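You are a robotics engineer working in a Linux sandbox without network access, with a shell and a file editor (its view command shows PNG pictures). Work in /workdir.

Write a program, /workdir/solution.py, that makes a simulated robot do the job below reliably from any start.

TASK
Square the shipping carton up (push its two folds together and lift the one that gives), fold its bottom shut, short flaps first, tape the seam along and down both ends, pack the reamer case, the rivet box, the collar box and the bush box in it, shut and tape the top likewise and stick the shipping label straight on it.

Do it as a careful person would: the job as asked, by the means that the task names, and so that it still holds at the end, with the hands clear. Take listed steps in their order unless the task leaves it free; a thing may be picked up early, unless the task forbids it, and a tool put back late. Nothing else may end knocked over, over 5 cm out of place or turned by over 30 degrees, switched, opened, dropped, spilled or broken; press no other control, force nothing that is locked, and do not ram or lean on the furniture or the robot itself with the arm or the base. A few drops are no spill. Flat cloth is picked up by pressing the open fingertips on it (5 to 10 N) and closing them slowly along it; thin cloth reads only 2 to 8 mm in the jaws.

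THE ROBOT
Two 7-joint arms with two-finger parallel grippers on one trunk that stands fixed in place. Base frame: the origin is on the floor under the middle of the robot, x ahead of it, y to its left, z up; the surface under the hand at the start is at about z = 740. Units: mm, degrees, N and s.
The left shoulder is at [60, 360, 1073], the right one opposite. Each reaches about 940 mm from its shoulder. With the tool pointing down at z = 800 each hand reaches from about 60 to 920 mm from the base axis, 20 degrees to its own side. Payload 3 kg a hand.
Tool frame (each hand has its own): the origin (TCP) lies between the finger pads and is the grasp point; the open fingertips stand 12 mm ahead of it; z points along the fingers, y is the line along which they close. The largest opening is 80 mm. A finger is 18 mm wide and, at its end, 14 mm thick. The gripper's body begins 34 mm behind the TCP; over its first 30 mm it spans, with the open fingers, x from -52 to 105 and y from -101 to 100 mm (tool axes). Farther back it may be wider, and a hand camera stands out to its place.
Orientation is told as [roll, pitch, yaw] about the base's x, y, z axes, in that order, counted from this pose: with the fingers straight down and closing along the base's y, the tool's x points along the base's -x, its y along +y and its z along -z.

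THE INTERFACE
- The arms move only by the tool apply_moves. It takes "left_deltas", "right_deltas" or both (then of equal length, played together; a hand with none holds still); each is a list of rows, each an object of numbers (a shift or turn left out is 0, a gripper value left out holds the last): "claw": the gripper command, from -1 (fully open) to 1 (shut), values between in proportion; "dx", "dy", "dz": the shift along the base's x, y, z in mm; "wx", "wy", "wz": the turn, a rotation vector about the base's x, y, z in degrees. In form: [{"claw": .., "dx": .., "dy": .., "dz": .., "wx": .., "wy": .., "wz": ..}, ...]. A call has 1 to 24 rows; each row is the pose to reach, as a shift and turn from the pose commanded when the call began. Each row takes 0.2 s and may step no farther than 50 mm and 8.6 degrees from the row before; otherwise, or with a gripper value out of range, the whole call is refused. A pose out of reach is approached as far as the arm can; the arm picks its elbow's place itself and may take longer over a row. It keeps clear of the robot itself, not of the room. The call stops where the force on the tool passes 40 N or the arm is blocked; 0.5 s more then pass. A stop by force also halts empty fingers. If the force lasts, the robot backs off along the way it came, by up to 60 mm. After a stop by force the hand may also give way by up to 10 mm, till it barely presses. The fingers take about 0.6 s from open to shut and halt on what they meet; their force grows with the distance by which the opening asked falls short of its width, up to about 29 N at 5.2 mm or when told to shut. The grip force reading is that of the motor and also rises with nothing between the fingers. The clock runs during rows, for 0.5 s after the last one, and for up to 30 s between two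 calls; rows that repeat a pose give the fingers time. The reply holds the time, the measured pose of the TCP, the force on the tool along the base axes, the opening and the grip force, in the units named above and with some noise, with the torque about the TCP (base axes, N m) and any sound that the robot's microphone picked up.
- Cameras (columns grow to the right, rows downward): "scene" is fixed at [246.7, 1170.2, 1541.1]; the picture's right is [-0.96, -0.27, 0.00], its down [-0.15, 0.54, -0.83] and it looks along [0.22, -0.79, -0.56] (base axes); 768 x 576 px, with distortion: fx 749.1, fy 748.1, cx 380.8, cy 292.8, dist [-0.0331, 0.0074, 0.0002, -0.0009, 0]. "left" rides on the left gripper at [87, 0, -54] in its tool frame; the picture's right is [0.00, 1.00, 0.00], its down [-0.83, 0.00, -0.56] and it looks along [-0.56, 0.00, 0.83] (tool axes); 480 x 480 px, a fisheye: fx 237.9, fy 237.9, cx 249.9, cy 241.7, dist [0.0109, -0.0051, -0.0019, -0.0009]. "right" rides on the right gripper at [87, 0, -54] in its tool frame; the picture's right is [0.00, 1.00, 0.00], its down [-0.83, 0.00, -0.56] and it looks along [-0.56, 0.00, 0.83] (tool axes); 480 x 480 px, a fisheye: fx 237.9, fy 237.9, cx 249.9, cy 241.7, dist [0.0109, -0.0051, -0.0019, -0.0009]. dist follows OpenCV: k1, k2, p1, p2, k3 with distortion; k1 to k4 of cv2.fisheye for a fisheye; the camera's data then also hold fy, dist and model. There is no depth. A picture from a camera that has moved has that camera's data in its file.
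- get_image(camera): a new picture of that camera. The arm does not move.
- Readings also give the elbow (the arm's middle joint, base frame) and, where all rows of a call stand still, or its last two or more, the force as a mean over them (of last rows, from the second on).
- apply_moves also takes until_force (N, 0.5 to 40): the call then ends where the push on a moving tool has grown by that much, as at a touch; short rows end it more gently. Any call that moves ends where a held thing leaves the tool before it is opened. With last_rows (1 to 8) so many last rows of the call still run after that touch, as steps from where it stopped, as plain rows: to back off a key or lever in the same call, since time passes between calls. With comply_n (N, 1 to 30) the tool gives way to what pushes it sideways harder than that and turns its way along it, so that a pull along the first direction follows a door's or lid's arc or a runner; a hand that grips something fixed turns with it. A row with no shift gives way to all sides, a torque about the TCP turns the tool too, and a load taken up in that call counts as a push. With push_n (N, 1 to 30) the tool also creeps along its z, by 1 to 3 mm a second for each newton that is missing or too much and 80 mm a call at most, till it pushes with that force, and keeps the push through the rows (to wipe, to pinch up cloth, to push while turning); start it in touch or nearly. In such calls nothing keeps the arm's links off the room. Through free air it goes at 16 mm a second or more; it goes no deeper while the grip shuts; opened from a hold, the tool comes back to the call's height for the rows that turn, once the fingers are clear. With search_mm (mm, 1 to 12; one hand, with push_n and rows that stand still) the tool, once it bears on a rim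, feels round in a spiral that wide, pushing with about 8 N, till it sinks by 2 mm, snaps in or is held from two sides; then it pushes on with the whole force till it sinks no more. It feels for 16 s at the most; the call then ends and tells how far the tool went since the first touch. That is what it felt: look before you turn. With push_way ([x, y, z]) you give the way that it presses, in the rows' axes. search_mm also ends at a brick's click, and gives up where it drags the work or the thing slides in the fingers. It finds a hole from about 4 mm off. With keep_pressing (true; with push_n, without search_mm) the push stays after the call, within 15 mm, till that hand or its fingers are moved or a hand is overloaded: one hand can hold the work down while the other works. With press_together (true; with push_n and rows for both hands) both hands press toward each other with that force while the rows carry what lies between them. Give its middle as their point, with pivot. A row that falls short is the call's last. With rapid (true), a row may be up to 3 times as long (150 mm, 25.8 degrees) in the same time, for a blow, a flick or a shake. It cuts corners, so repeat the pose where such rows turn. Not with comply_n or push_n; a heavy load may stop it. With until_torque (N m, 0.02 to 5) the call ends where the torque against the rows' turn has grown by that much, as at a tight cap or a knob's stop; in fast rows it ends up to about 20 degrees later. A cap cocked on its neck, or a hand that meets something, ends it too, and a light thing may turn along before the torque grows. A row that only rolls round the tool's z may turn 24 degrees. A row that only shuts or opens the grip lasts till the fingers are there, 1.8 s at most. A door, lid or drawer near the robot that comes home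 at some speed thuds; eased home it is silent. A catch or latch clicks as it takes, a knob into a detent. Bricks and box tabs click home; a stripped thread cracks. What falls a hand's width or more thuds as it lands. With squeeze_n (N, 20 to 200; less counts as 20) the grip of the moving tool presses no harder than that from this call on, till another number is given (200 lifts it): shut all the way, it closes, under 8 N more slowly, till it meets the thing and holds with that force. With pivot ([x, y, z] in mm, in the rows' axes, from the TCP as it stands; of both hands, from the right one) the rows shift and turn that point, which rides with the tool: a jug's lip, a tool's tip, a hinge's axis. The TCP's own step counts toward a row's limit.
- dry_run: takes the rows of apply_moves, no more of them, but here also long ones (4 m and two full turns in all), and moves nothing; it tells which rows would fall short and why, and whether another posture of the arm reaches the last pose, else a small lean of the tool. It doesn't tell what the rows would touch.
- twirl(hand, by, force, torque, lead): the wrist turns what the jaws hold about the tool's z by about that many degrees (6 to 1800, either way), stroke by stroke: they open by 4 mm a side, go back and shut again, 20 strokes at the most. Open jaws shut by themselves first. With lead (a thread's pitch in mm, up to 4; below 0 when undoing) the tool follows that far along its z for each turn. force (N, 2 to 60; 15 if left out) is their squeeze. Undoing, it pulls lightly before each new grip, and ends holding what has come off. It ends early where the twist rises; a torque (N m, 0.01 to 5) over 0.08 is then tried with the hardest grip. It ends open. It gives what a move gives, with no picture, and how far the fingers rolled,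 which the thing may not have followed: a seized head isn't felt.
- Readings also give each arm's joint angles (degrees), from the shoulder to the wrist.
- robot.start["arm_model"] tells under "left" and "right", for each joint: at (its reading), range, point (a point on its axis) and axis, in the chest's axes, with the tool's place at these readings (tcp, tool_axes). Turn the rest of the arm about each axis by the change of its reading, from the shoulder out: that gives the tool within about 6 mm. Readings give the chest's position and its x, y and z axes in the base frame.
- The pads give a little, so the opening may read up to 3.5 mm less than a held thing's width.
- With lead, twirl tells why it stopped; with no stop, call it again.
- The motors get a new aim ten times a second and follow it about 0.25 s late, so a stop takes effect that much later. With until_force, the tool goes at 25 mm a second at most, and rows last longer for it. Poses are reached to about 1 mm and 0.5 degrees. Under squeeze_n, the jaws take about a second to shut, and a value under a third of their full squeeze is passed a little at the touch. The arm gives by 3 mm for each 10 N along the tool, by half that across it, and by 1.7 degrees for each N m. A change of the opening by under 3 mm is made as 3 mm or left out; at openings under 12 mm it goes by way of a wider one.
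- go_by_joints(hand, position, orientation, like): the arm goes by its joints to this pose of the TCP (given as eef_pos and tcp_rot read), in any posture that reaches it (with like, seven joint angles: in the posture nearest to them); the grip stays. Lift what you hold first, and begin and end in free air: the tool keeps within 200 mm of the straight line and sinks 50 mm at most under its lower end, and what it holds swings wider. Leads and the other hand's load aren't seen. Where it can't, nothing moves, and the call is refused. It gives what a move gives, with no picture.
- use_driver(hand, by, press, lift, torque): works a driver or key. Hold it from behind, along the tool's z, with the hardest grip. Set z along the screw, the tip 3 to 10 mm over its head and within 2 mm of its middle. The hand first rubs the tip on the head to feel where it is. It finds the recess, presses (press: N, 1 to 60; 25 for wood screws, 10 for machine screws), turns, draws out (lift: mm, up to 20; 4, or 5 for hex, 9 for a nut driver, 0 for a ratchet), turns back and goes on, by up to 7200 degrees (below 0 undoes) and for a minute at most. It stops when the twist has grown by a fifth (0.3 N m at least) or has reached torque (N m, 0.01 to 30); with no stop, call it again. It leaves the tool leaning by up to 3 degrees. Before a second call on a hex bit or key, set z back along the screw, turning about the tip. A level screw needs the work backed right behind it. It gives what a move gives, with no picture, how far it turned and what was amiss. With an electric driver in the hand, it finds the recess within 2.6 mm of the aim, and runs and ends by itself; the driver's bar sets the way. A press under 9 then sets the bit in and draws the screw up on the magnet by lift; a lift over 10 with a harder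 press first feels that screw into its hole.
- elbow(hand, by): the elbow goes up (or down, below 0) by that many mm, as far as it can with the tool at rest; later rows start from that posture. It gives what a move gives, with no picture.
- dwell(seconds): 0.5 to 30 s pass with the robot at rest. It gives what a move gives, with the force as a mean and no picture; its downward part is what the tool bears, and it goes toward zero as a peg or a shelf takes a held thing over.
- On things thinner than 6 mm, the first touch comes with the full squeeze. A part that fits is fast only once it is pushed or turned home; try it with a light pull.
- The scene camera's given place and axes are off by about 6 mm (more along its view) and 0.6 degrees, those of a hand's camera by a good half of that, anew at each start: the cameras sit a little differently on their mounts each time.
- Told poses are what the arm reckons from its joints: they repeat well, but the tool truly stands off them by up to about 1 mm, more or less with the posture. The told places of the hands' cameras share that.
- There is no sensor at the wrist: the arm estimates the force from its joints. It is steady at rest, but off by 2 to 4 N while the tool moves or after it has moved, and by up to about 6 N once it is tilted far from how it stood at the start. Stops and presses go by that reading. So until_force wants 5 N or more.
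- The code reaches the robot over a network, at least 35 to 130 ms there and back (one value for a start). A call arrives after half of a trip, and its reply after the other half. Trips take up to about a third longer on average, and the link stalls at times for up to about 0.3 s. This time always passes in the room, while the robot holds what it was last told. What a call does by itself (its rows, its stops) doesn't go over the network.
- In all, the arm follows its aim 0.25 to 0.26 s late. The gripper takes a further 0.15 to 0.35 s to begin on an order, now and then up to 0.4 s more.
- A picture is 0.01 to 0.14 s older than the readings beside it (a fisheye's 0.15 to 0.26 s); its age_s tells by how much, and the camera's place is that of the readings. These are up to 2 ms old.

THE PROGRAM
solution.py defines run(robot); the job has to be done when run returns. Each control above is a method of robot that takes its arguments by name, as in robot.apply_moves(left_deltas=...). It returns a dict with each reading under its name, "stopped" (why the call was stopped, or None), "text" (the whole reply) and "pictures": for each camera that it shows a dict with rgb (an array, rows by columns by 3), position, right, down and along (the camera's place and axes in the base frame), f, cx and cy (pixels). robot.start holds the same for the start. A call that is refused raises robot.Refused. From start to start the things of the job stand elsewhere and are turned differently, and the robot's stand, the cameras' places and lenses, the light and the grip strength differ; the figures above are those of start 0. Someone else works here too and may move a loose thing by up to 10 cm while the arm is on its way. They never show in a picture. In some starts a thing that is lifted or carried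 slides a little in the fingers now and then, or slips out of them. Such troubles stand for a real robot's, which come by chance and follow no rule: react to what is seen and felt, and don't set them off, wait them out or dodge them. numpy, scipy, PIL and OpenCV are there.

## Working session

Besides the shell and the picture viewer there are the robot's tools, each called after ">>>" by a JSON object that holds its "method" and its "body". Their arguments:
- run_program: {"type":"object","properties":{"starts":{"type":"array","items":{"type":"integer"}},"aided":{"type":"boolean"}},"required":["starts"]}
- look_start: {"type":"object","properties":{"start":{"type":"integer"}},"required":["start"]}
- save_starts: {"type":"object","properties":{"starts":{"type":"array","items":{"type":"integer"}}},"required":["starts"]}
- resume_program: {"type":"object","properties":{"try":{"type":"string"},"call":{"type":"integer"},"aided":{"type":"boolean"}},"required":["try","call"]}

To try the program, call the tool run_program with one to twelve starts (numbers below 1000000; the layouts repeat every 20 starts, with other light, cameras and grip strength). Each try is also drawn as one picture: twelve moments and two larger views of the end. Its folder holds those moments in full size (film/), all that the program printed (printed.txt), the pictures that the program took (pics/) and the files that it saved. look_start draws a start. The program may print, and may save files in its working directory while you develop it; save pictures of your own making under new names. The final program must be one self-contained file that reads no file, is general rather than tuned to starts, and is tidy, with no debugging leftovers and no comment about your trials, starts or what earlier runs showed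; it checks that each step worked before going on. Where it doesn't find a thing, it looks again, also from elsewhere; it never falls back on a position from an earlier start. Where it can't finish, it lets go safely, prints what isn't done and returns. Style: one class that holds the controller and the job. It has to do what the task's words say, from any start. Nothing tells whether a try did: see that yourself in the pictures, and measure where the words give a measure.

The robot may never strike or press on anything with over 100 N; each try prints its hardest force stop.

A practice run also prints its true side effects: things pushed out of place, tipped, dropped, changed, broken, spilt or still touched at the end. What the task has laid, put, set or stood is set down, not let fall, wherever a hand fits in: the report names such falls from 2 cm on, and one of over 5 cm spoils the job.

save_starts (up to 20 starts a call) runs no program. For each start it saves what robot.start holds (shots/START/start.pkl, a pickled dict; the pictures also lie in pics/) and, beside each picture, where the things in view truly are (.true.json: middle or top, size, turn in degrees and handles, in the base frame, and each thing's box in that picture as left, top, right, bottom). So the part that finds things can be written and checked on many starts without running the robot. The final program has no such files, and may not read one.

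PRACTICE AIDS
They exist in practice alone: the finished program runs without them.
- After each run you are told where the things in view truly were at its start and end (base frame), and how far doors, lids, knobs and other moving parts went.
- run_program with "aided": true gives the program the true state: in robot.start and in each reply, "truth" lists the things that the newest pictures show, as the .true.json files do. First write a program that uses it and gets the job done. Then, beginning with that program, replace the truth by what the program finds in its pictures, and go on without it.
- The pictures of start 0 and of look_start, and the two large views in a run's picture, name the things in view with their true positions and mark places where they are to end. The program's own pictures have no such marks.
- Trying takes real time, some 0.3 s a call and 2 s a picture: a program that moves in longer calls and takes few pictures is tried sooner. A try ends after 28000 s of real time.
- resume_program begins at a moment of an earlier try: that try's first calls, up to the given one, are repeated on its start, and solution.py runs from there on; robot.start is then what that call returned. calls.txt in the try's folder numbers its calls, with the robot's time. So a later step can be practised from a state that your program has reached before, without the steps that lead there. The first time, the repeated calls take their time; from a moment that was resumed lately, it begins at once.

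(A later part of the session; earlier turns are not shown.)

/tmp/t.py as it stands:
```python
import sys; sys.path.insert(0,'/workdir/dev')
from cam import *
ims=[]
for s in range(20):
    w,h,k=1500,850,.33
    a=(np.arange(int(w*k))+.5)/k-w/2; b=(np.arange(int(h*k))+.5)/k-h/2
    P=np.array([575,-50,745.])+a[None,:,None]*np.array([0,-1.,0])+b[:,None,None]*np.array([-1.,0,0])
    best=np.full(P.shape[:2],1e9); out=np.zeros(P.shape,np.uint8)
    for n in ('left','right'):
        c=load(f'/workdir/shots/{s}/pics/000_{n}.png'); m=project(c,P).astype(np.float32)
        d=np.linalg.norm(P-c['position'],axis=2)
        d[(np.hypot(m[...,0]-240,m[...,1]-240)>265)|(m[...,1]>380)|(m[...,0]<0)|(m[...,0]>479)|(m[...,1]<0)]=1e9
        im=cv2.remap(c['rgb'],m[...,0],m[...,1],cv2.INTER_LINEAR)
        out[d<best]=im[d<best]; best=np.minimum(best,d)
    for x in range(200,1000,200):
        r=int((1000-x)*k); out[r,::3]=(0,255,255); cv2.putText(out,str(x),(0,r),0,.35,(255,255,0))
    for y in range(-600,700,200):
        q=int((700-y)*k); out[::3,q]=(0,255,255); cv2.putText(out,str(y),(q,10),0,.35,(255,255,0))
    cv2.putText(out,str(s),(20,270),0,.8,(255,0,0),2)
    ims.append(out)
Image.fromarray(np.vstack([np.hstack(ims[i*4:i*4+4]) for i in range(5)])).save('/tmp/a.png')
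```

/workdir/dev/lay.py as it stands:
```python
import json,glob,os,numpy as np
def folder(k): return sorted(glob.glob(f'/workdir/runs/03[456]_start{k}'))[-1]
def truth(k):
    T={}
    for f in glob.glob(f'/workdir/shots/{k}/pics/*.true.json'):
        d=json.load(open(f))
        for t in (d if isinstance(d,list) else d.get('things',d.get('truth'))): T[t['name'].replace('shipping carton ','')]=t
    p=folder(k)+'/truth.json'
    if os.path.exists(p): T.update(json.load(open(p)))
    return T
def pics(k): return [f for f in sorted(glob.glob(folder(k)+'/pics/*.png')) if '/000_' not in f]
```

```bash
cd /workdir/src; sed -n 271,530p p4_job.py; cat aid.py t.py
```

```text
        self.both([raised(hands(start, 45), 60), hands(start, 30)], opening=60)
        self.both([hands(start, 10)], mm=10)
        self.both([hands(start, -4)], mm=2.5, hold=2)
        self.both([hands(pose, -4) for pose in path], mm=15, hold=1)
        landed = shift(0, 0, -9.5) @ path[-1]
        self.both([hands(landed, -4)], mm=4, hold=1)
        self.both([hands(landed, 30)], mm=8)
        self.both([raised(hands(landed, 60), 50)])

    def stand_up(self):
        """Stand the tube on its top flaps, then turn it by a flap until the seam points at the robot."""
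        self.tip_over(self.carton, 108, (126, 78), (0, 25), self.spot)
        self.carton = level(*self.spot, ON_FLAPS, -90)
        self.stand_by(yaw=90, opening=40)
        self.find_carton("open")
        grasp, goal = tool((0, 76.5, 113), -Z, X), level(*self.spot, ON_FLAPS, -180)
        self.move(right=[self.carton @ shift(0, 0, 60) @ grasp, self.carton @ grasp])
        self.grip("right", 0, 4)
        self.move(right=[blend(self.carton, goal, share) @ shift(0, 0, 1) @ grasp
                         for share in np.linspace(0, 1, 13)], mm=20, hold=1)
        self.grip("right", 30)
        self.move(right=goal @ shift(0, 0, 60) @ grasp)
        self.carton = level(*self.spot, ON_FLAPS)

    def turn_over(self):
        """Two quarter turns about the long walls' middles, taped end toward the leaflet and down."""
        self.stand_by(yaw=90, opening=60)
        self.find_carton("closed")
        self.tip_over(self.carton @ turn(Z, -90), 78, (108, 126), (0, 15), self.spot + (20, 0))
        lying = level(self.spot[0] + 20, self.spot[1], TABLE + 108, -90)
        self.tip_over(lying, 78, (54, 108), (-25, 0), self.spot)
        self.carton = level(*self.spot, ON_BOTTOM)

    # ---------------------------------------------------------------- folding

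    def on_long_flap(self, outward, angle, reach, lean, off=0.0, inside=False):
        """Fingers on a long flap that is folded in by angle, reach from its hinge, off short of it."""
        hinge = 75 * outward + 51 * Z
        along, face = Z * cos(angle) - outward * sin(angle), outward * cos(angle) + Z * sin(angle)
        x, z = outward * cos(lean) - Z * sin(lean), -outward * sin(lean) - Z * cos(lean)
        if inside and angle + lean > 0:
            tip = hinge + 75 * along - off * x + (75 - reach) * z
        elif inside:
            tip = hinge + reach * along - off * face
        elif angle + lean < 90:
            tip = hinge + reach * along + (3 + off) * face + 18 * x
        else:
            tip = hinge + (reach - 18) * along + (3 + off) * face
        return self.carton @ leaning(outward, lean, tip)

    def spread(self):
        """Bend both long flaps out, which makes room for the hands."""
        def hands(angle, off=0.0):
            return [self.on_long_flap(outward, angle, 55, 35, off, True) for outward in (Y, -Y)]

        self.both([raised(hands(0, -60), 70), raised(hands(0, 8), 35), hands(0, 8)], opening=60)
        self.both([hands(angle) for angle in np.linspace(0, -90, 10)], hold=14)
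        self.both([hands(angle) for angle in (-70, -50, -30)]
                  + [raised(hands(-30, -20), 50), raised(hands(-30, -80), 80)])

    def fold_short_flaps(self):
        """Each hand takes one flap, so that their pushes cancel."""
        def hands(angle, off=0.0, height=0.0):
            reach = np.interp(angle, (0, 30, 55, 80), (60, 56, 40, 33))
            pair = []
            for end, outward in ((-X, Y), (X, -Y)):
                along, face = Z * cos(angle) - end * sin(angle), end * cos(angle) + Z * sin(angle)
                tip = (159 if angle <= 90 else 145) * end + (47 + height) * Z + reach * along + (3 + off) * face
                pair.append(self.carton @ leaning(outward, 30, tip))
            return pair

        self.both([hands(0, 20, 75), hands(0, 12)], opening=80)
        self.both([hands(angle) for angle in (0, 8, 16, 24, 32, 42, 52, 62, 72, 81, 90, 100, 110)], mm=8, hold=10)
        self.both([hands(90), hands(70), hands(50), hands(50, 0, 70)])

    def fold_long_flaps(self):
        """The right hand keeps the short flaps down until the left long flap covers them."""
        def holder(height, y=-40):
            return self.carton @ leaning(-Y, 10, (0, y, height))

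        def on(outward, angle, off=0.0):
            return self.on_long_flap(outward, angle, 62, 55, off)

        def approach(outward):
            return [shift(0, 0, 50) @ on(outward, -55, 45), on(outward, -55, 45), on(outward, -55, 8)]

        self.move(left=[shift(0, 130, 0) @ self.aim["left"], approach(Y)[0]])
        self.move(left=approach(Y)[1:], right=[holder(150), holder(105)])
        self.move(right=holder(42), mm=10, hold=1)
        self.move(left=[on(Y, angle) for angle in np.linspace(-50, 70, 13)], hold=1)
        self.move(right=[holder(95), holder(130, -130)] + approach(-Y))
        self.move(left=[on(Y, angle) for angle in (78, 86, 95)], hold=1)
        self.move(right=[on(-Y, angle) for angle in np.linspace(-50, 95, 15)], hold=1)
        self.call("dwell", seconds=4)
        self.both([(on(Y, angle), on(-Y, angle)) for angle in (80, 65, 50, 35)] + [(on(Y, 35, 60), on(-Y, 35, 60))])

    def fold(self):
        self.fold_short_flaps()
        self.fold_long_flaps()
        self.stand_by(yaw=50)

    # ---------------------------------------------------------------- taping

    def gun_pose(self, origin, x, z, lean, roller, y=0.0):
        """Tool pose that puts the roller at x, y, z of a frame, the handle leaning toward the robot."""
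        along = np.array([sin(lean), 0, -cos(lean)])
        axes = np.stack([along, np.cross(-Y, along), -Y], 1)
        return origin @ frame(np.array([x, y, z]) - axes @ roller, axes) @ GUN_GRIP

    def take_gun(self):
        for _ in range(4):
            self.travel(right=self.gun @ shift(35, 0, 190) @ GUN_GRIP, opening=56, hold=1)
            self.find_gun()
            grasp = self.gun @ GUN_GRIP
            self.move(right=shift(0, 0, 45) @ grasp)
            if not self.move(right=grasp, mm=5, hold=1, until_force=10) and abs(self.grip("right", 0, 4) - 22) < 3:
                self.gun_in_hand = True
                self.move(right=raised([grasp], 30) + raised([grasp], 230), mm=25)
                return
            self.grip("right", 56)
        raise Trouble("the tape gun could not be picked up")

    def return_gun(self):
        grasp = self.gun @ GUN_GRIP
        self.move(right=raised([grasp], 230) + raised([grasp], 15))
        self.move(right=shift(0, 0, -1) @ grasp, mm=4, hold=1, until_force=12)
        self.grip("right", 56)
        self.gun_in_hand = False
        self.move(right=shift(0, 0, 200) @ grasp)

    def feel_roller(self):
        """Touch the table with the roller, which tells how far it stands out from the hand."""
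        table = level(*self.spot, TABLE)

        def above(height):
            return self.gun_pose(table, 0, 11 + height, 10, ROLLER, -190)

        self.move(right=[above(110), above(12)], hold=2)
        free = self.force("right")[2]
        if not self.move(right=above(-15), mm=1, until_force=6):
            raise Trouble("the tape gun has slipped")
        self.call("dwell", seconds=0.5)
        longer = self.pose("right")[2, 3] - above(0)[2, 3] + 0.05 * (self.force("right")[2] - free)
        self.move(right=above(200))
        return ROLLER + longer * X

    def run_tape(self, roller):
        """Up the far wall, along the seam, down the near wall, and tilt the gun to cut."""
        carton = self.carton

        def gun(x, z, lean, y=0.0):
            return self.gun_pose(carton, x, z, lean, roller, y)

        def on_both_flaps(height):
            return carton @ leaning((-sin(40), cos(40), 0), 30, (-50, 0, height))

        def on_left_flap(height, y=55):
            return carton @ leaning(Y, 50, (0, y, height))

        self.move(left=[on_both_flaps(170), on_both_flaps(110)], opening=60)
        self.move(left=on_both_flaps(62), mm=10)
        self.move(left=on_both_flaps(45), mm=3, hold=1)
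        self.move(right=[gun(140, 80, 6, -170), gun(140, 60, 6), gun(132, 6, 6)], hold=1)
        self.sounds = ""
        self.move(right=gun(103, 6, 6), mm=4, hold=2)
        self.move(right=gun(103, 46, 6), mm=4)
        self.move(right=[gun(106, 54, 6), gun(108, 60, 6), gun(106, 61.5, 8)], mm=3)
        self.move(right=gun(50, 61, 10), mm=7)
        self.move(left=[on_both_flaps(90), on_left_flap(110, 70), on_left_flap(70)])
        self.move(left=on_left_flap(45), opening=80, mm=5, hold=1)
        self.move(right=[gun(0, 58.5, 25), gun(-60, 56.5, 38), gun(-104, 56, 42)], mm=10)
        self.move(right=[gun(-112, 66, 48), gun(-118, 64, 58), gun(-122, 58, 70), gun(-122, 44, 80)], mm=5, deg=6)
        self.move(right=gun(-113, 44, 80), mm=2, hold=2)
        self.move(right=gun(-113, 0, 80), mm=4, hold=1)
        unbroken = "snap" not in self.sounds
        self.move(right=[gun(-119, 0, 70), gun(-118, 0, 55)], deg=6)
        self.sounds = ""
        for lean in (46, 39, 32):
            if "snap" not in self.sounds:
                self.move(right=gun(-117, 0, lean), deg=4, hold=1)
        cut = "snap" in self.sounds
        self.move(right=[gun(-150, 0, 40), gun(-150, 90, 25)], mm=20)
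        self.move(left=[on_left_flap(90), on_left_flap(170, 160)], right=[gun(-120, 100, 15), gun(-40, 100, 5, -230)])
        return unbroken and cut

    def tape(self):
        self.take_gun()
        roller = self.feel_roller()
        self.find_carton("folded")
        self.run_tape(roller)
        self.return_gun()


    # ---------------------------------------------------------------- packing

    def pack(self, name):
        """Lower a box into the carton, the hand's body between the short flaps or over the long ones."""
        grip, point, camera, pitch = PACKED[name]
        hand, _ = self.pick(name, 9, [grip])
        pose = self.carton @ tool(point, -Z, camera) @ turn(Y, pitch)
        over = shift(0, 0, ON_BOTTOM + 165 - pose[2, 3]) @ pose
        width = self.opening(hand)
        self.travel(**{hand: over}, height=over[2, 3])
        self.one(hand, shift(0, 0, -55) @ over, mm=20)
        self.one(hand, pose, mm=5, hold=1, until_force=12)
        self.grip(hand, width + 8)
        self.one(hand, over, mm=20)
        del self.boxes[name]


    # ---------------------------------------------------------------- labelling

    @staticmethod
    def at_edge(origin, pitch, x, z):
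        """Tool that points along x of a frame and down by pitch, one finger over the other."""
        along = np.array([cos(pitch), 0, -sin(pitch)])
        return origin @ tool(np.array([x, 0, z]) - 12 * along, along, -Y)

    def take_label(self):
        """Pinch the end of the label that stands out from the feeder and peel it off."""
        self.travel(right=self.label @ tool((-30, 0, 140), -Z, -X), opening=40, hold=1)
        self.find_label()

        def at(x, z):
            return self.at_edge(self.label, 57, x, z)

        self.travel(right=at(-55, 70), height=950)
        self.move(right=at(-55, 3), mm=15)
        self.move(right=at(-31, 3), mm=4, until_force=10)
        self.move(right=at(-32, 18), mm=3, hold=1)
        self.grip("right", 0, 4)
        self.move(right=[at(-30, 35), at(-15, 75), at(-10, 130)], mm=6, hold=1)

    def lay_label(self):
        top = self.carton @ shift(0, 37, 52)

        def at(pitch, x, z):
            return self.at_edge(top, pitch, x, z)

        self.travel(right=at(35, -20, 110), height=980, hold=2)
        self.move(right=[at(35, -17, 70), at(38, -27, 50), at(45, -35, 28), at(50, -36, 19)], mm=4, hold=2)
        self.grip("right", 8, 3)
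        self.move(right=at(50, -60, 32), mm=3)
        self.move(right=at(50, -110, 100), mm=15)

    def press_label(self):
        def at(x, z):
            return self.carton @ shift(0, 37, 52) @ tool((x, 0, 12 + z), -Z, -X)

        self.travel(right=at(38, 60), height=930, opening=20)
        for x in (38, 0, -40):
            self.move(right=at(x, 15))
            self.move(right=at(x, -8), mm=3, until_force=7)
            self.move(right=at(x, 15))
        self.move(right=at(-40, 110))

import time
np.set_printoptions(precision=1,suppress=True,linewidth=200)
class Dev(Packer):
    TRUTH=True
    def __init__(s,robot):
        s.f=open('log.txt','a'); s.n=0; s.T={}; s.note(robot.start); super().__init__(robot)
    def log(s,*a): print(*a,file=s.f,flush=True)
    def note(s,o):
        if o.get('truth'): s.fresh={t['name'].replace('shipping carton ',''):t for t in o['truth']}; s.T.update(s.fresh)
    def call(s,name,**kw):
        import sys
        o=super().call(name,**kw); s.n+=1; s.note(o); s.last=o
        f=sys._getframe(1)
        while f.f_code.co_name in('call','play','move','one','both','grip','travel','look','pic'): f=f.f_back
        if 'left_eef_pos' in o and name!='get_image':
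            hs=[h for h in HANDS if h+'_deltas' in kw or kw.get('hand')==h] or HANDS
            s.log(f"#{s.n} t={o['time_s']} {f.f_code.co_name}",*[f"{h[0].upper()} {np.round(o[h+'_eef_pos']).astype(int)} {np.round(o[h+'_tcp_rot']).astype(int)} F{np.round(o[h+'_ft_force']).astype(int)} M{o[h+'_torque']} o{o[h+'_opening']:.0f} Q{np.round(o[h+'_joint angles']).astype(int)}" for h in hs],o['stopped'] or '',
              *[f'{k}: {v}' for k,v in o.items() if not any(k.startswith(p) for p in('left_','right_','chest','time_s','stopped','text','truth','pictures','right joints','left joints'))])
        return o
    def pic(s,c='scene'):
        o=s.call('get_image',camera=c); out=[]
        for t in o.get('truth') or []:
            n=t['name']
            if n=='shipping carton': out.insert(0,f"carton {t['centre']} yaw {t['yaw']} tilt {t['tilt']}")
            elif n=='shipping label' and t['centre'][2]!=815: out.insert(0,f"LABEL {t['centre']} yaw {t['yaw']} tilt {t['tilt']} z {t['foot_top_z']}")
            elif 'now' in t: out.append(''.join(w[0] for w in n.split()[2:]).replace('bbf','Bb').replace('btf','Bt').replace('bw','Bw')+f"={t['now']:.1f}")
        s.log(f'#{s.n} PIC',c,' '.join(sorted(out))); return o
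    def tf(s,n,dz=0,dyaw=0,key='centre'):
        t=s.T[n]; p=t[key] if key=='centre' else t[key][0]
        return level(p[0],p[1],p[2]+dz,t['yaw']+dyaw)
    def nominal(s):
        s.gun=level(417,-492,769); s.label=level(727,-385,815); s.leaflet=level(784,-35,TABLE); s.near_edge=310; s.left_edge=460
        s.boxes={'reamer case':level(722,-3,764,-104),'rivet box':level(564,312,776,-18),'collar box':level(654,226,776,-5),'bush box':level(416,327,774,-97)}
        s.choose_spot(); s.log('spot',s.spot)
    def known(s,k):
        import json
        T=json.loads(LAY)[str(k)]; s.T.update({n:t for n,t in T.items() if n not in s.T}); L=T['leaflet']
        s.leaflet=level(*L['centre'][:2],740,L['yaw']+90)@shift(-L['size'][1]/2,0,0); s.gun=s.tf('red tape gun',key='handles'); s.label=s.tf('shipping label',0,90)
        s.near_edge=s.leaflet[0,3]-430; s.left_edge=min(T[n]['centre'][1] for n in T if 'tray' in n)-130; s.boxes={n:s.tf(n,BOXES[n][2]/2) for n in BOXES}; s.choose_spot(); s.log('spot',s.spot)
    def which(s):
        import json
        D=json.loads(LAY); return min(D,key=lambda k:sum(np.abs(np.subtract(D[k][n]['centre'],s.T[n]['centre'])).sum() for n in s.T if n in D[k]))
    def look(s,*hands):
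        import pickle,sys
        V=[]
        for h in hands:
            v,=super().look(h); V.append(v); tag=getattr(s,'tag',None) or sys._getframe(1).f_code.co_name
            pickle.dump(dict(hand=h,tag=tag,picture=s.last['pictures'][h],truth=s.last.get('truth'),opening=s.opening(h),tool=s.pose(h),mount=s.mount[h],wood=s.wood[h],carton=s.carton,boxes=dict(s.boxes),gun=s.gun,label=s.label,n=s.n),open(f'v_{s.n:03}_{tag}_{h}.pkl','wb'))
        return V
    def snap(s,tag,*hands):
        s.tag=tag; s.look(*hands); s.tag=None
    def err(s,F,n,key='centre',d=0,per=360):
        r=f"{n} {F[:3,3]} {yaw_of(F):.1f} fit {getattr(s,'fit',0):.2f}"
        if n in getattr(s,'fresh',{}):
            t=s.fresh[n]; p=t[key] if key=='centre' else t[key][0]; r+=f" err {F[:2,3]-p[:2]} {wrap(yaw_of(F)-t.get('yaw',0)-d,per):.1f} tilt {t.get('tilt')}"
        s.log('    SEEN',r)
    def find_box(s,name,hand): super().find_box(name,hand); s.err(s.boxes[name],name,per=180)
    def find_gun(s): super().find_gun(); s.err(s.gun,'red tape gun','handles')
    def find_label(s): super().find_label(); s.err(s.label,'shipping label',d=90)
    def find_flat(s): super().find_flat(); s.err(s.carton,'shipping carton')
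    def survey(s):
        super().survey(); s.log('    SURVEY spot',s.spot,'edges',s.near_edge,s.left_edge,'leaflet',s.leaflet[:2,3],*[f'{n} {F[:2,3]}' for n,F in s.boxes.items()])
    def eyes(s,tag,kinds='sd'):
        c=s.carton[:3,3]
        if 'd' in kinds:
            s.travel(eye(c+(190,190,225),45,-135),eye(c+(-190,-190,225),45,45),height=1030,hold=1); s.snap(tag+'-d',*HANDS)
        s.travel(eye(c+(0,280,225),45,-90),eye(c+(0,-280,225),45,90),height=1030,hold=1); s.snap(tag+'-s',*HANDS)
    def pick(s,*a):
        r=super().pick(*a); s.one(r[0],s.aim[r[0]],hold=1); s.snap('held',r[0]); return r
    def take_gun(s):
        super().take_gun(); s.one('right',s.aim['right'],hold=1); s.snap('gunheld','right')
    def find_carton(s,kind):
        if not s.gun_in_hand: s.eyes(kind)
        s.pic('scene'); F=s.fresh; w=F['left wall']['now'] if 'left wall' in F else 180-F['back wall']['now'] if 'back wall' in F else 90
        C={n:np.array(F[n]['centre'][:2],float) for n in('shipping carton','back wall','left wall','right wall') if n in F}
        if 'shipping carton' in C and 'back wall' in C: m=(C['shipping carton']+C['back wall'])/2; yaw=F['shipping carton']['yaw']
        elif 'left wall' in C and 'right wall' in C: m=(C['left wall']+C['right wall'])/2; d=C['left wall']-C['right wall']; yaw=math.degrees(math.atan2(d[1],d[0]))
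        else:
            s.log('   only',list(C)); n='shipping carton' if 'shipping carton' in C else 'back wall'
            yaw=F[n]['yaw'] if 'yaw' in F[n] else math.degrees(math.atan2(F[n]['axis'][1],F[n]['axis'][0]))+90
            v=np.array([-sin(yaw),cos(yaw)]); m=C[n]-76.5*v*np.sign(v@(C[n]-s.carton[:2,3]))
        s.carton=level(m[0],m[1],s.carton[2,3],wrap(yaw,180,yaw_of(s.carton))); s.log('    K',s.carton[:3,3],yaw_of(s.carton),'shear',w)
def dev(job):
    def run(robot):
        s=Dev(robot)
        try: job(s)
        except Trouble as e:
            s.log('TROUBLE',e,s.now['text'][:0]); s.pic('scene'); s.pic('left'); s.pic('right')
        except Exception:
            import traceback; s.log(traceback.format_exc())
    return run
@dev
def run(s):
    s.survey(); s.stand_by(); s.make_room(); s.find_flat(); s.slide_flat(); s.square()
    s.eyes('lying'); s.stand_by(yaw=90)
    s.stand_up(); s.stand_by(yaw=90); s.find_carton('open'); s.stand_by(yaw=90); s.spread(); s.eyes('spread'); s.stand_by(yaw=90); s.fold(); s.eyes('folded'); s.stand_by(yaw=50); s.tape()
    s.turn_over(); s.stand_by(yaw=90); s.find_carton('bottom'); s.stand_by(yaw=90); s.spread(); s.eyes('bspread'); s.stand_by(yaw=50)
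    for n in PACKED:
        s.pack(n); s.one('left',s.aim['left'],hold=1); s.snap('packed','left'); s.pic('scene')
    s.stand_by(yaw=90); s.find_carton('full'); s.stand_by(yaw=90); s.fold(); s.eyes('bfolded'); s.stand_by(yaw=50); s.tape(); s.stand_by(yaw=50); s.find_carton('bclosed'); s.stand_by(yaw=50)
    s.take_label(); s.snap('labelheld','right'); s.lay_label(); s.snap('laid','right'); s.pic('scene'); s.press_label(); s.one('right',s.aim['right'],hold=1); s.snap('pressed','right'); s.eyes('end'); s.stand_by(yaw=50); s.pic('scene')
```

```bash
cd /workdir; ls runs | tail -8; cat dev/off.py; cat dev/c8.py; cat dev/c9.py; ls runs/047_start24 | head -100 | tr '\n' ' '
```

```text
044_start16
045_start16
046_start24
046_start28
046_start32
046_start37
047_start24
047_start37
import sys,glob,json,pickle,time,os,numpy as np
sys.path.insert(0,'/workdir/dev')
import lay
from PIL import Image
np.set_printoptions(precision=2,suppress=True,linewidth=200)
src=''.join(open(f).read() for f in sorted(glob.glob('/workdir/src/p[1-4]*.py')))
exec(compile(src,'sol','exec'))
def picture(path):
    c=json.load(open(path.replace('.png','.json'))); c['rgb']=np.array(Image.open(path).convert('RGB')); return c
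def survey_views(k,mount=None):
    out=[]; wood={}
    for i,f in enumerate(lay.pics(k)):
        h='left' if 'left' in f else 'right'; p=picture(f)
        v=make_view(p,0 if i<2 else 80); v.hand=h; v.rgb=p['rgb']; out.append(v)
        if h not in wood: wood[h]=wood_colour(v)
        v.colours-=wood[h]; v.kinds=classify(v.colours)
        if mount: v.pose=v.told@mount[h]
    return out
def mont(ims,cols,path='/tmp/a.png'):
    ims=[np.dstack([i]*3) if i.ndim==2 else i for i in ims]
    h=max(i.shape[0] for i in ims); w=max(i.shape[1] for i in ims)
    W=np.zeros((h*((len(ims)+cols-1)//cols),w*cols,3),np.uint8)
    for n,i in enumerate(ims): W[n//cols*h:n//cols*h+i.shape[0],n%cols*w:n%cols*w+i.shape[1]]=np.clip(i,0,255)
    Image.fromarray(W).save(path)
def load(f):
    d=pickle.load(open(f,'rb')); v=make_view(d['picture'],d['opening']); v.pose=v.told@d['mount']; v.colours-=d['wood']; v.kinds=classify(v.colours)
    v.hand=d['hand']; v.rgb=d['picture']['rgb']; v.d=d; v.T={t['name'].replace('shipping carton ',''):t for t in d['truth'] or []}; v.file=f; return v
def loads(run,pat): return [load(f) for f in sorted(glob.glob(f'/workdir/runs/{run}/v_*_{pat}_*.pkl'))]
def tagged(v,im=None):
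    im=np.ascontiguousarray(np.clip(v.rgb if im is None else im,0,255).astype(np.uint8)); cv2.putText(im,os.path.basename(v.file)[2:-4],(4,14),0,.5,(255,255,0)); return im
from off import *
ST={'lying':(-126,(0,0,0,0)),'open':(-126,(0,0,0,0)),'spread':(-126,(-49,-49,0,0)),'folded':(-126,(48,48,85,85)),'closed':(-126,(90,90,90,90)),
 'bottom':(-53,(0,0,0,0)),'bspread':(-53,(-49,-49,0,0)),'full':(-53,(-49,-49,0,0)),'bfolded':(-53,(48,48,85,85)),'bclosed':(-53,(90,)*4),'end':(-53,(90,)*4)}
def true_mid(V):
    T={}; [T.update(v.T) for v in V]
    for a,b,d in (('shipping carton','back wall',90),('left wall','right wall',0)):
        if a in T and b in T:
            p,q=np.array(T[a]['centre']),np.array(T[b]['centre']); return (p+q)/2,T['shipping carton']['yaw'] if 'shipping carton' in T else np.nan,T
    return np.full(3,np.nan),np.nan,T
def draw(v,P):
    im=v.rgb.copy(); pts,_=edge_points(P,4); ok=in_sight(v.pose[:3,3],pts,P)
    for x,y in np.round(pixels(v,pts[ok])).astype(int):
        if 0<=x<480 and 0<=y<480: im[y,x]=(0,255,255)
    return tagged(v,im)[:420]
if __name__=='__main__':
  rng=np.random.default_rng(0); ims=[]
  for R in sys.argv[1:]:
    for tag,(foot,flaps) in ST.items():
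      for kind in 'ds':
        A=loads(R,f'{tag}-{kind}')
        for V in [A[i:i+2] for i in range(0,len(A),2)]:
            g=V[0].d['carton']; g=g@turn(X,90) if tag=='lying' else g
            t=time.time(); pose,fl,sh,fit=locate_carton(V,g,foot,flaps); t=time.time()-t; m,yaw,T=true_mid(V)
            s=f"{tag:8}{kind} err {(pose[:2,3]-m[:2]).round(1)} {wrap(yaw_of(pose)-yaw,180):+.1f} sh {sh:.0f} fl {fl.round().astype(int)} fit {fit:.2f} {t:.1f}s |"
            for _ in range(2):
                d=rng.uniform(-90,90,2); g2=frame(g[:3,3]+(*d,0),rot(Z,rng.uniform(-15,15))@g[:3,:3]); p2,_,_,f2=locate_carton(V,g2,foot,flaps); s+=f' {apart(p2,pose)[0]:.0f}/{f2:.2f}'
            print(s,'| true',[round(t['now']) for n,t in T.items() if 'now' in t and ('wall' in n and 'back' in n or 'flap' in n and ('top' in n)==(foot>-60) and tag!='lying')],flush=True)
            if kind=='d': ims+=[draw(v,place(pose,carton_panels(foot,fl,sh))) for v in V]
  mont(ims[:16],4)
from c8 import *
R='047_start24'
for tag in ('open','spread','folded','closed','bottom','full','bfolded','bclosed'):
    foot,flaps=ST[tag]; V=loads(R,tag+'-d')[-2:]; pose,fl,sh,fit=locate_carton(V,V[0].d['carton'],foot,flaps); s=f'{tag:8}'
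    for i in range(4):
        A=np.arange(-99,96,3.); sc=[]
        for a in A:
            f=np.array(flaps,float); f[i]=a; sc.append(edge_score(V,1.5,place(pose,carton_panels(foot,f)),[4+i])(np.zeros((1,3)))[0])
        sc=np.array(sc); near=np.abs(A-flaps[i])<14; s+=f' | {sc[near].max():.2f} other {sc[~near].max():.2f}@{A[~near][sc[~near].argmax()]:.0f}'
    print(s)
for v in loads(R,'packed'):
    pose,fl,sh,fit=locate_carton([v],v.d['carton'],-53,(-49,-49,0,0),15); m,yaw,T=true_mid([v]); print(pose[:2,3],yaw_of(pose),m,fl,sh,fit)
for v in loads(R,'gunheld')[:1]:
    for t,f in (('folded',-126),('bfolded',-53)):
        v=loads(R,t+'-d')[0]; pose,fl,sh,fit=locate_carton([v],v.d['carton'],f,(48,48,85,85)); m,yaw,T=true_mid([v]); print('left only',pose[:2,3],yaw_of(pose),m,fl,sh,fit)
for tag in ('closed','bclosed','end'):
    V=loads(R,tag+'-d'); foot,flaps=ST[tag]; pose=locate_carton(V,V[0].d['carton'],foot,flaps)[0]
    for v,sx in zip(V,(1,-1)):
        def c(P): return np.median(read(v.colours,pixels(v,place(pose,P))),0)
        print(tag,v.hand,'top',c([(x,-8,53) for x in range(-95,96,10)])-c([(x,-55,53) for x in range(-95,96,10)]),'end',*[(c([(108*sx,y,z) for y in(-10,0,10)])-c([(108*sx,y,z) for y in(-55,-45,45,55)]))[:2] for z in(40,25,10,0,-10,-25)])
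calls.txt film film.png log.txt pics printed.txt solution.py v_002_look_over_left.pkl v_003_look_over_right.pkl v_005_look_over_left.pkl v_006_look_over_right.pkl v_008_look_over_left.pkl v_009_look_over_right.pkl v_012_find_box_left.pkl v_018_held_left.pkl v_023_find_box_left.pkl v_025_find_box_left.pkl v_031_held_left.pkl v_036_find_box_left.pkl v_038_find_flat_left.pkl v_039_find_flat_right.pkl v_046_find_flat_left.pkl v_047_find_flat_right.pkl v_062_lying-d_left.pkl v_063_lying-d_right.pkl v_065_lying-s_left.pkl v_066_lying-s_right.pkl v_079_open-d_left.pkl v_080_open-d_right.pkl v_082_open-s_left.pkl v_083_open-s_right.pkl v_092_open-d_left.pkl v_093_open-d_right.pkl v_095_open-s_left.pkl v_096_open-s_right.pkl v_103_spread-d_left.pkl v_104_spread-d_right.pkl v_106_spread-s_left.pkl v_107_spread-s_right.pkl v_124_folded-d_left.pkl v_125_folded-d_right.pkl v_127_folded-s_left.pkl v_128_folded-s_right.pkl v_131_find_gun_right.pkl v_137_gunheld_right.pkl v_170_closed-d_left.pkl v_171_closed-d_right.pkl v_173_closed-s_left.pkl v_174_closed-s_right.pkl v_193_bottom-d_left.pkl v_194_bottom-d_right.pkl v_196_bottom-s_left.pkl v_197_bottom-s_right.pkl v_204_bspread-d_left.pkl v_205_bspread-d_right.pkl v_207_bspread-s_left.pkl v_208_bspread-s_right.pkl v_211_find_box_left.pkl v_217_held_left.pkl v_224_packed_left.pkl v_228_find_box_left.pkl v_234_held_left.pkl v_241_packed_left.pkl v_244_find_box_left.pkl v_246_find_box_left.pkl v_252_held_left.pkl v_259_packed_left.pkl v_262_find_box_left.pkl v_268_held_left.pkl v_275_packed_left.pkl v_279_full-d_left.pkl v_280_full-d_right.pkl v_282_full-s_left.pkl v_283_full-s_right.pkl v_301_bfolded-d_left.pkl v_302_bfolded-d_right.pkl v_304_bfolded-s_left.pkl v_305_bfolded-s_right.pkl v_308_find_gun_right.pkl v_314_gunheld_right.pkl v_347_bclosed-d_left.pkl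 v_348_bclosed-d_right.pkl v_350_bclosed-s_left.pkl v_351_bclosed-s_right.pkl v_355_find_label_right.pkl v_362_labelheld_right.pkl v_369_laid_right.pkl v_383_pressed_right.pkl v_385_end-d_left.pkl v_386_end-d_right.pkl v_388_end-s_left.pkl v_389_end-s_right.pkl 
```

View /workdir/runs/047_start24/film.png

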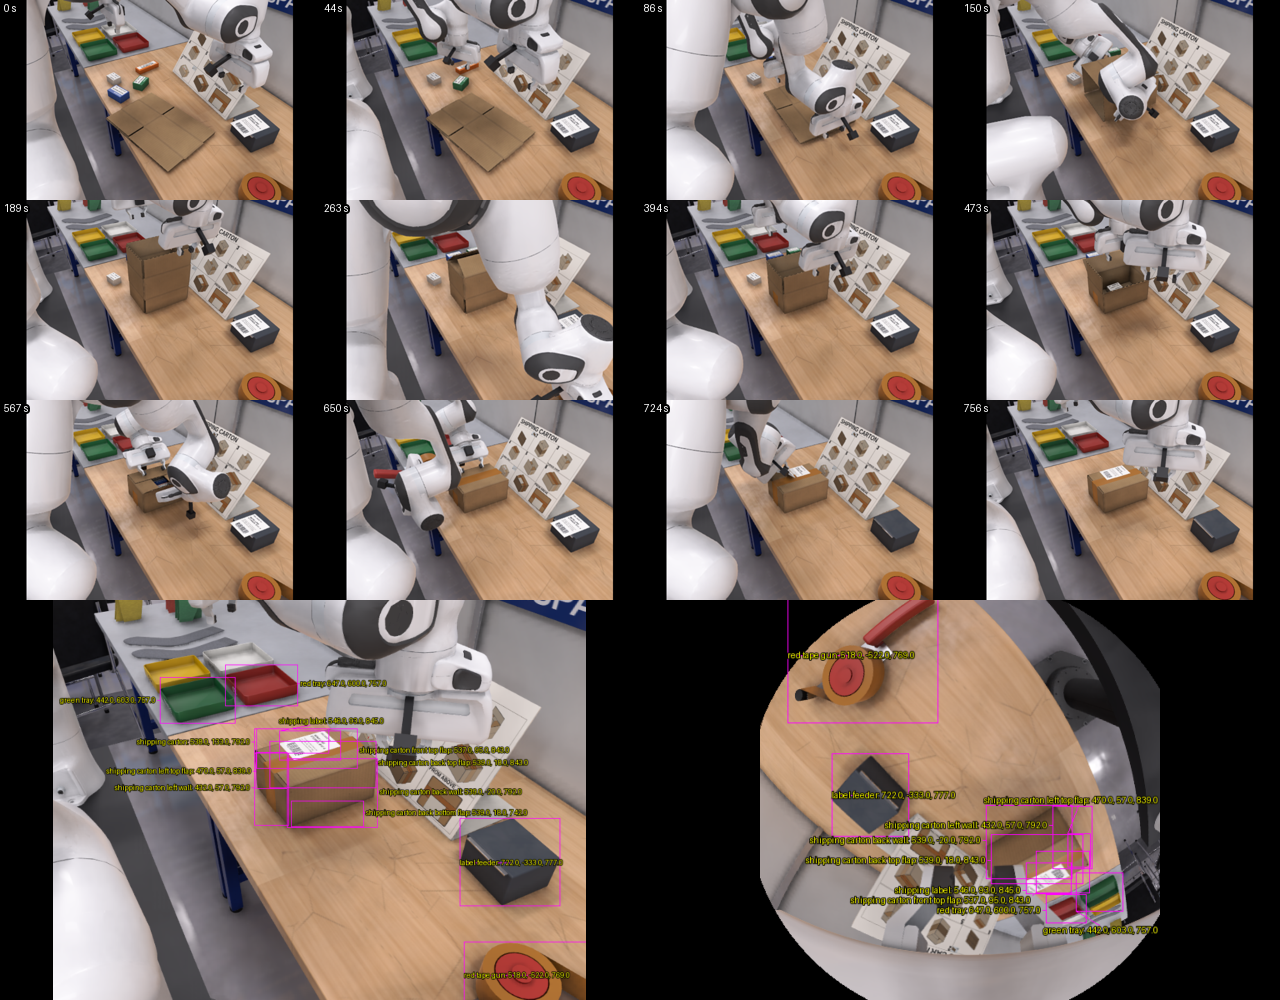

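```bash
cd /workdir; cat runs/*/log.txt | grep -oE "Q\[[^]]*\] [a-z].*" | sed -E 's/^Q\[[^]]*\] //' | grep -v '^R ' | sed -E 's/[0-9.]+/N/g' | cut -c1-140 | sort | uniq -c | sort -rn | head -30; grep -l "left the tool" runs/*/log.txt
```

```text
     17 stopped in row N (right hand): the force on the tool changed by as much as was asked; the commanded pose now lies on the row's line, as far 
     10 stopped in row N (left hand): the force on the tool changed by as much as was asked; the commanded pose now lies on the row's line, as far a
      2 stopped in row N (left hand): the force on the tool passed its limit at N N (the readings are from after the stop); the commanded pose is no
      1 stopped in row N (right hand): the held thing left the tool; the commanded pose is now the measured one
      1 stopped in row N (right hand): the arm was blocked (hand on the other arm); the commanded pose is now the measured one the left forearm lean
      1 stopped in row N (left hand): the held thing left the tool; the commanded pose is now the measured one
runs/040_start8/log.txt
runs/041_start16/log.txt
```

```bash
cd /workdir; for f in $(grep -l "left the tool" runs/*/log.txt); do echo $f; grep -B3 -A2 "left the tool" $f | sed 's/M\[[^]]*\]//g; s/Q\[[^]]*\]//g; s/  */ /g; s/\[ /[/g' | cut -c1-220; done; cat runs/047_start24/printed.txt | head -30
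```

```text
runs/040_start8/log.txt
#28 t=48.8 pick L [367 171 770] [0 0 -105] F[2 0 0] o71 
#29 t=50.5 pick L [367 171 770] [0 0 -105] F[2 1 -1] o55 
#30 t=52.9 pick L [367 171 815] [0 0 -105] F[1 2 -3] o55 
#31 t=55.5 set_down L [366 294 830] [0 0 -67] F[0 1 0] o0 stopped in row 7 (left hand): the held thing left the tool; the commanded pose is now the measured one
TROUBLE stopped in row 7 (left hand): the held thing left the tool; the commanded pose is now the measured one 
#32 PIC scene Bb=0.0 Bt=0.0 carton [409.0, -21.0, 742.0] yaw -1.0 tilt 0 fbf=0.0 ftf=0.0 lbf=0.0 ltf=0.0 lw=2.0 rtf=-0.0
#33 PIC left Bb=0.0 Bt=0.0 carton [409.0, -21.0, 742.0] yaw -1.0 tilt 0 fbf=0.0 ftf=0.0 lbf=0.0 ltf=0.0 lw=2.0 rtf=-0.0
runs/041_start16/log.txt
#109 t=547.7 run_tape R [364 6 968] [90 58 -6] F[-5 1 -1] o23 
#110 t=550.1 run_tape R [354 6 1065] [90 65 -6] F[1 -1 -5] o22 
#111 t=552.7 run_tape L [567 148 979] [0 -50 -96] F[1 0 1] o80 R [503 -241 1079] [89 85 -7] F[1 1 -6] o22 
#112 t=554.0 return_gun R [497 -291 1064] [48 67 -34] F[1 1 -2] o0 stopped in row 4 (right hand): the held thing left the tool; the commanded pose is now the measured one
TROUBLE stopped in row 4 (right hand): the held thing left the tool; the commanded pose is now the measured one 
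#113 PIC scene Bt=90.1 Bw=91.3 carton [568.0, 71.0, 792.0] yaw -12.0 tilt 90 fbf=90.0 ftf=90.3 lbf=89.7 ltf=90.0 lw=88.7 rbf=89.7 rtf=90.0 rw=88.7
#114 PIC left Bt=90.1 Bw=91.3 carton [568.0, 71.0, 792.0] yaw -12.0 tilt 90 fbf=90.0 ftf=90.3 ltf=90.0 lw=88.7 rtf=90.0 rw=88.7
```

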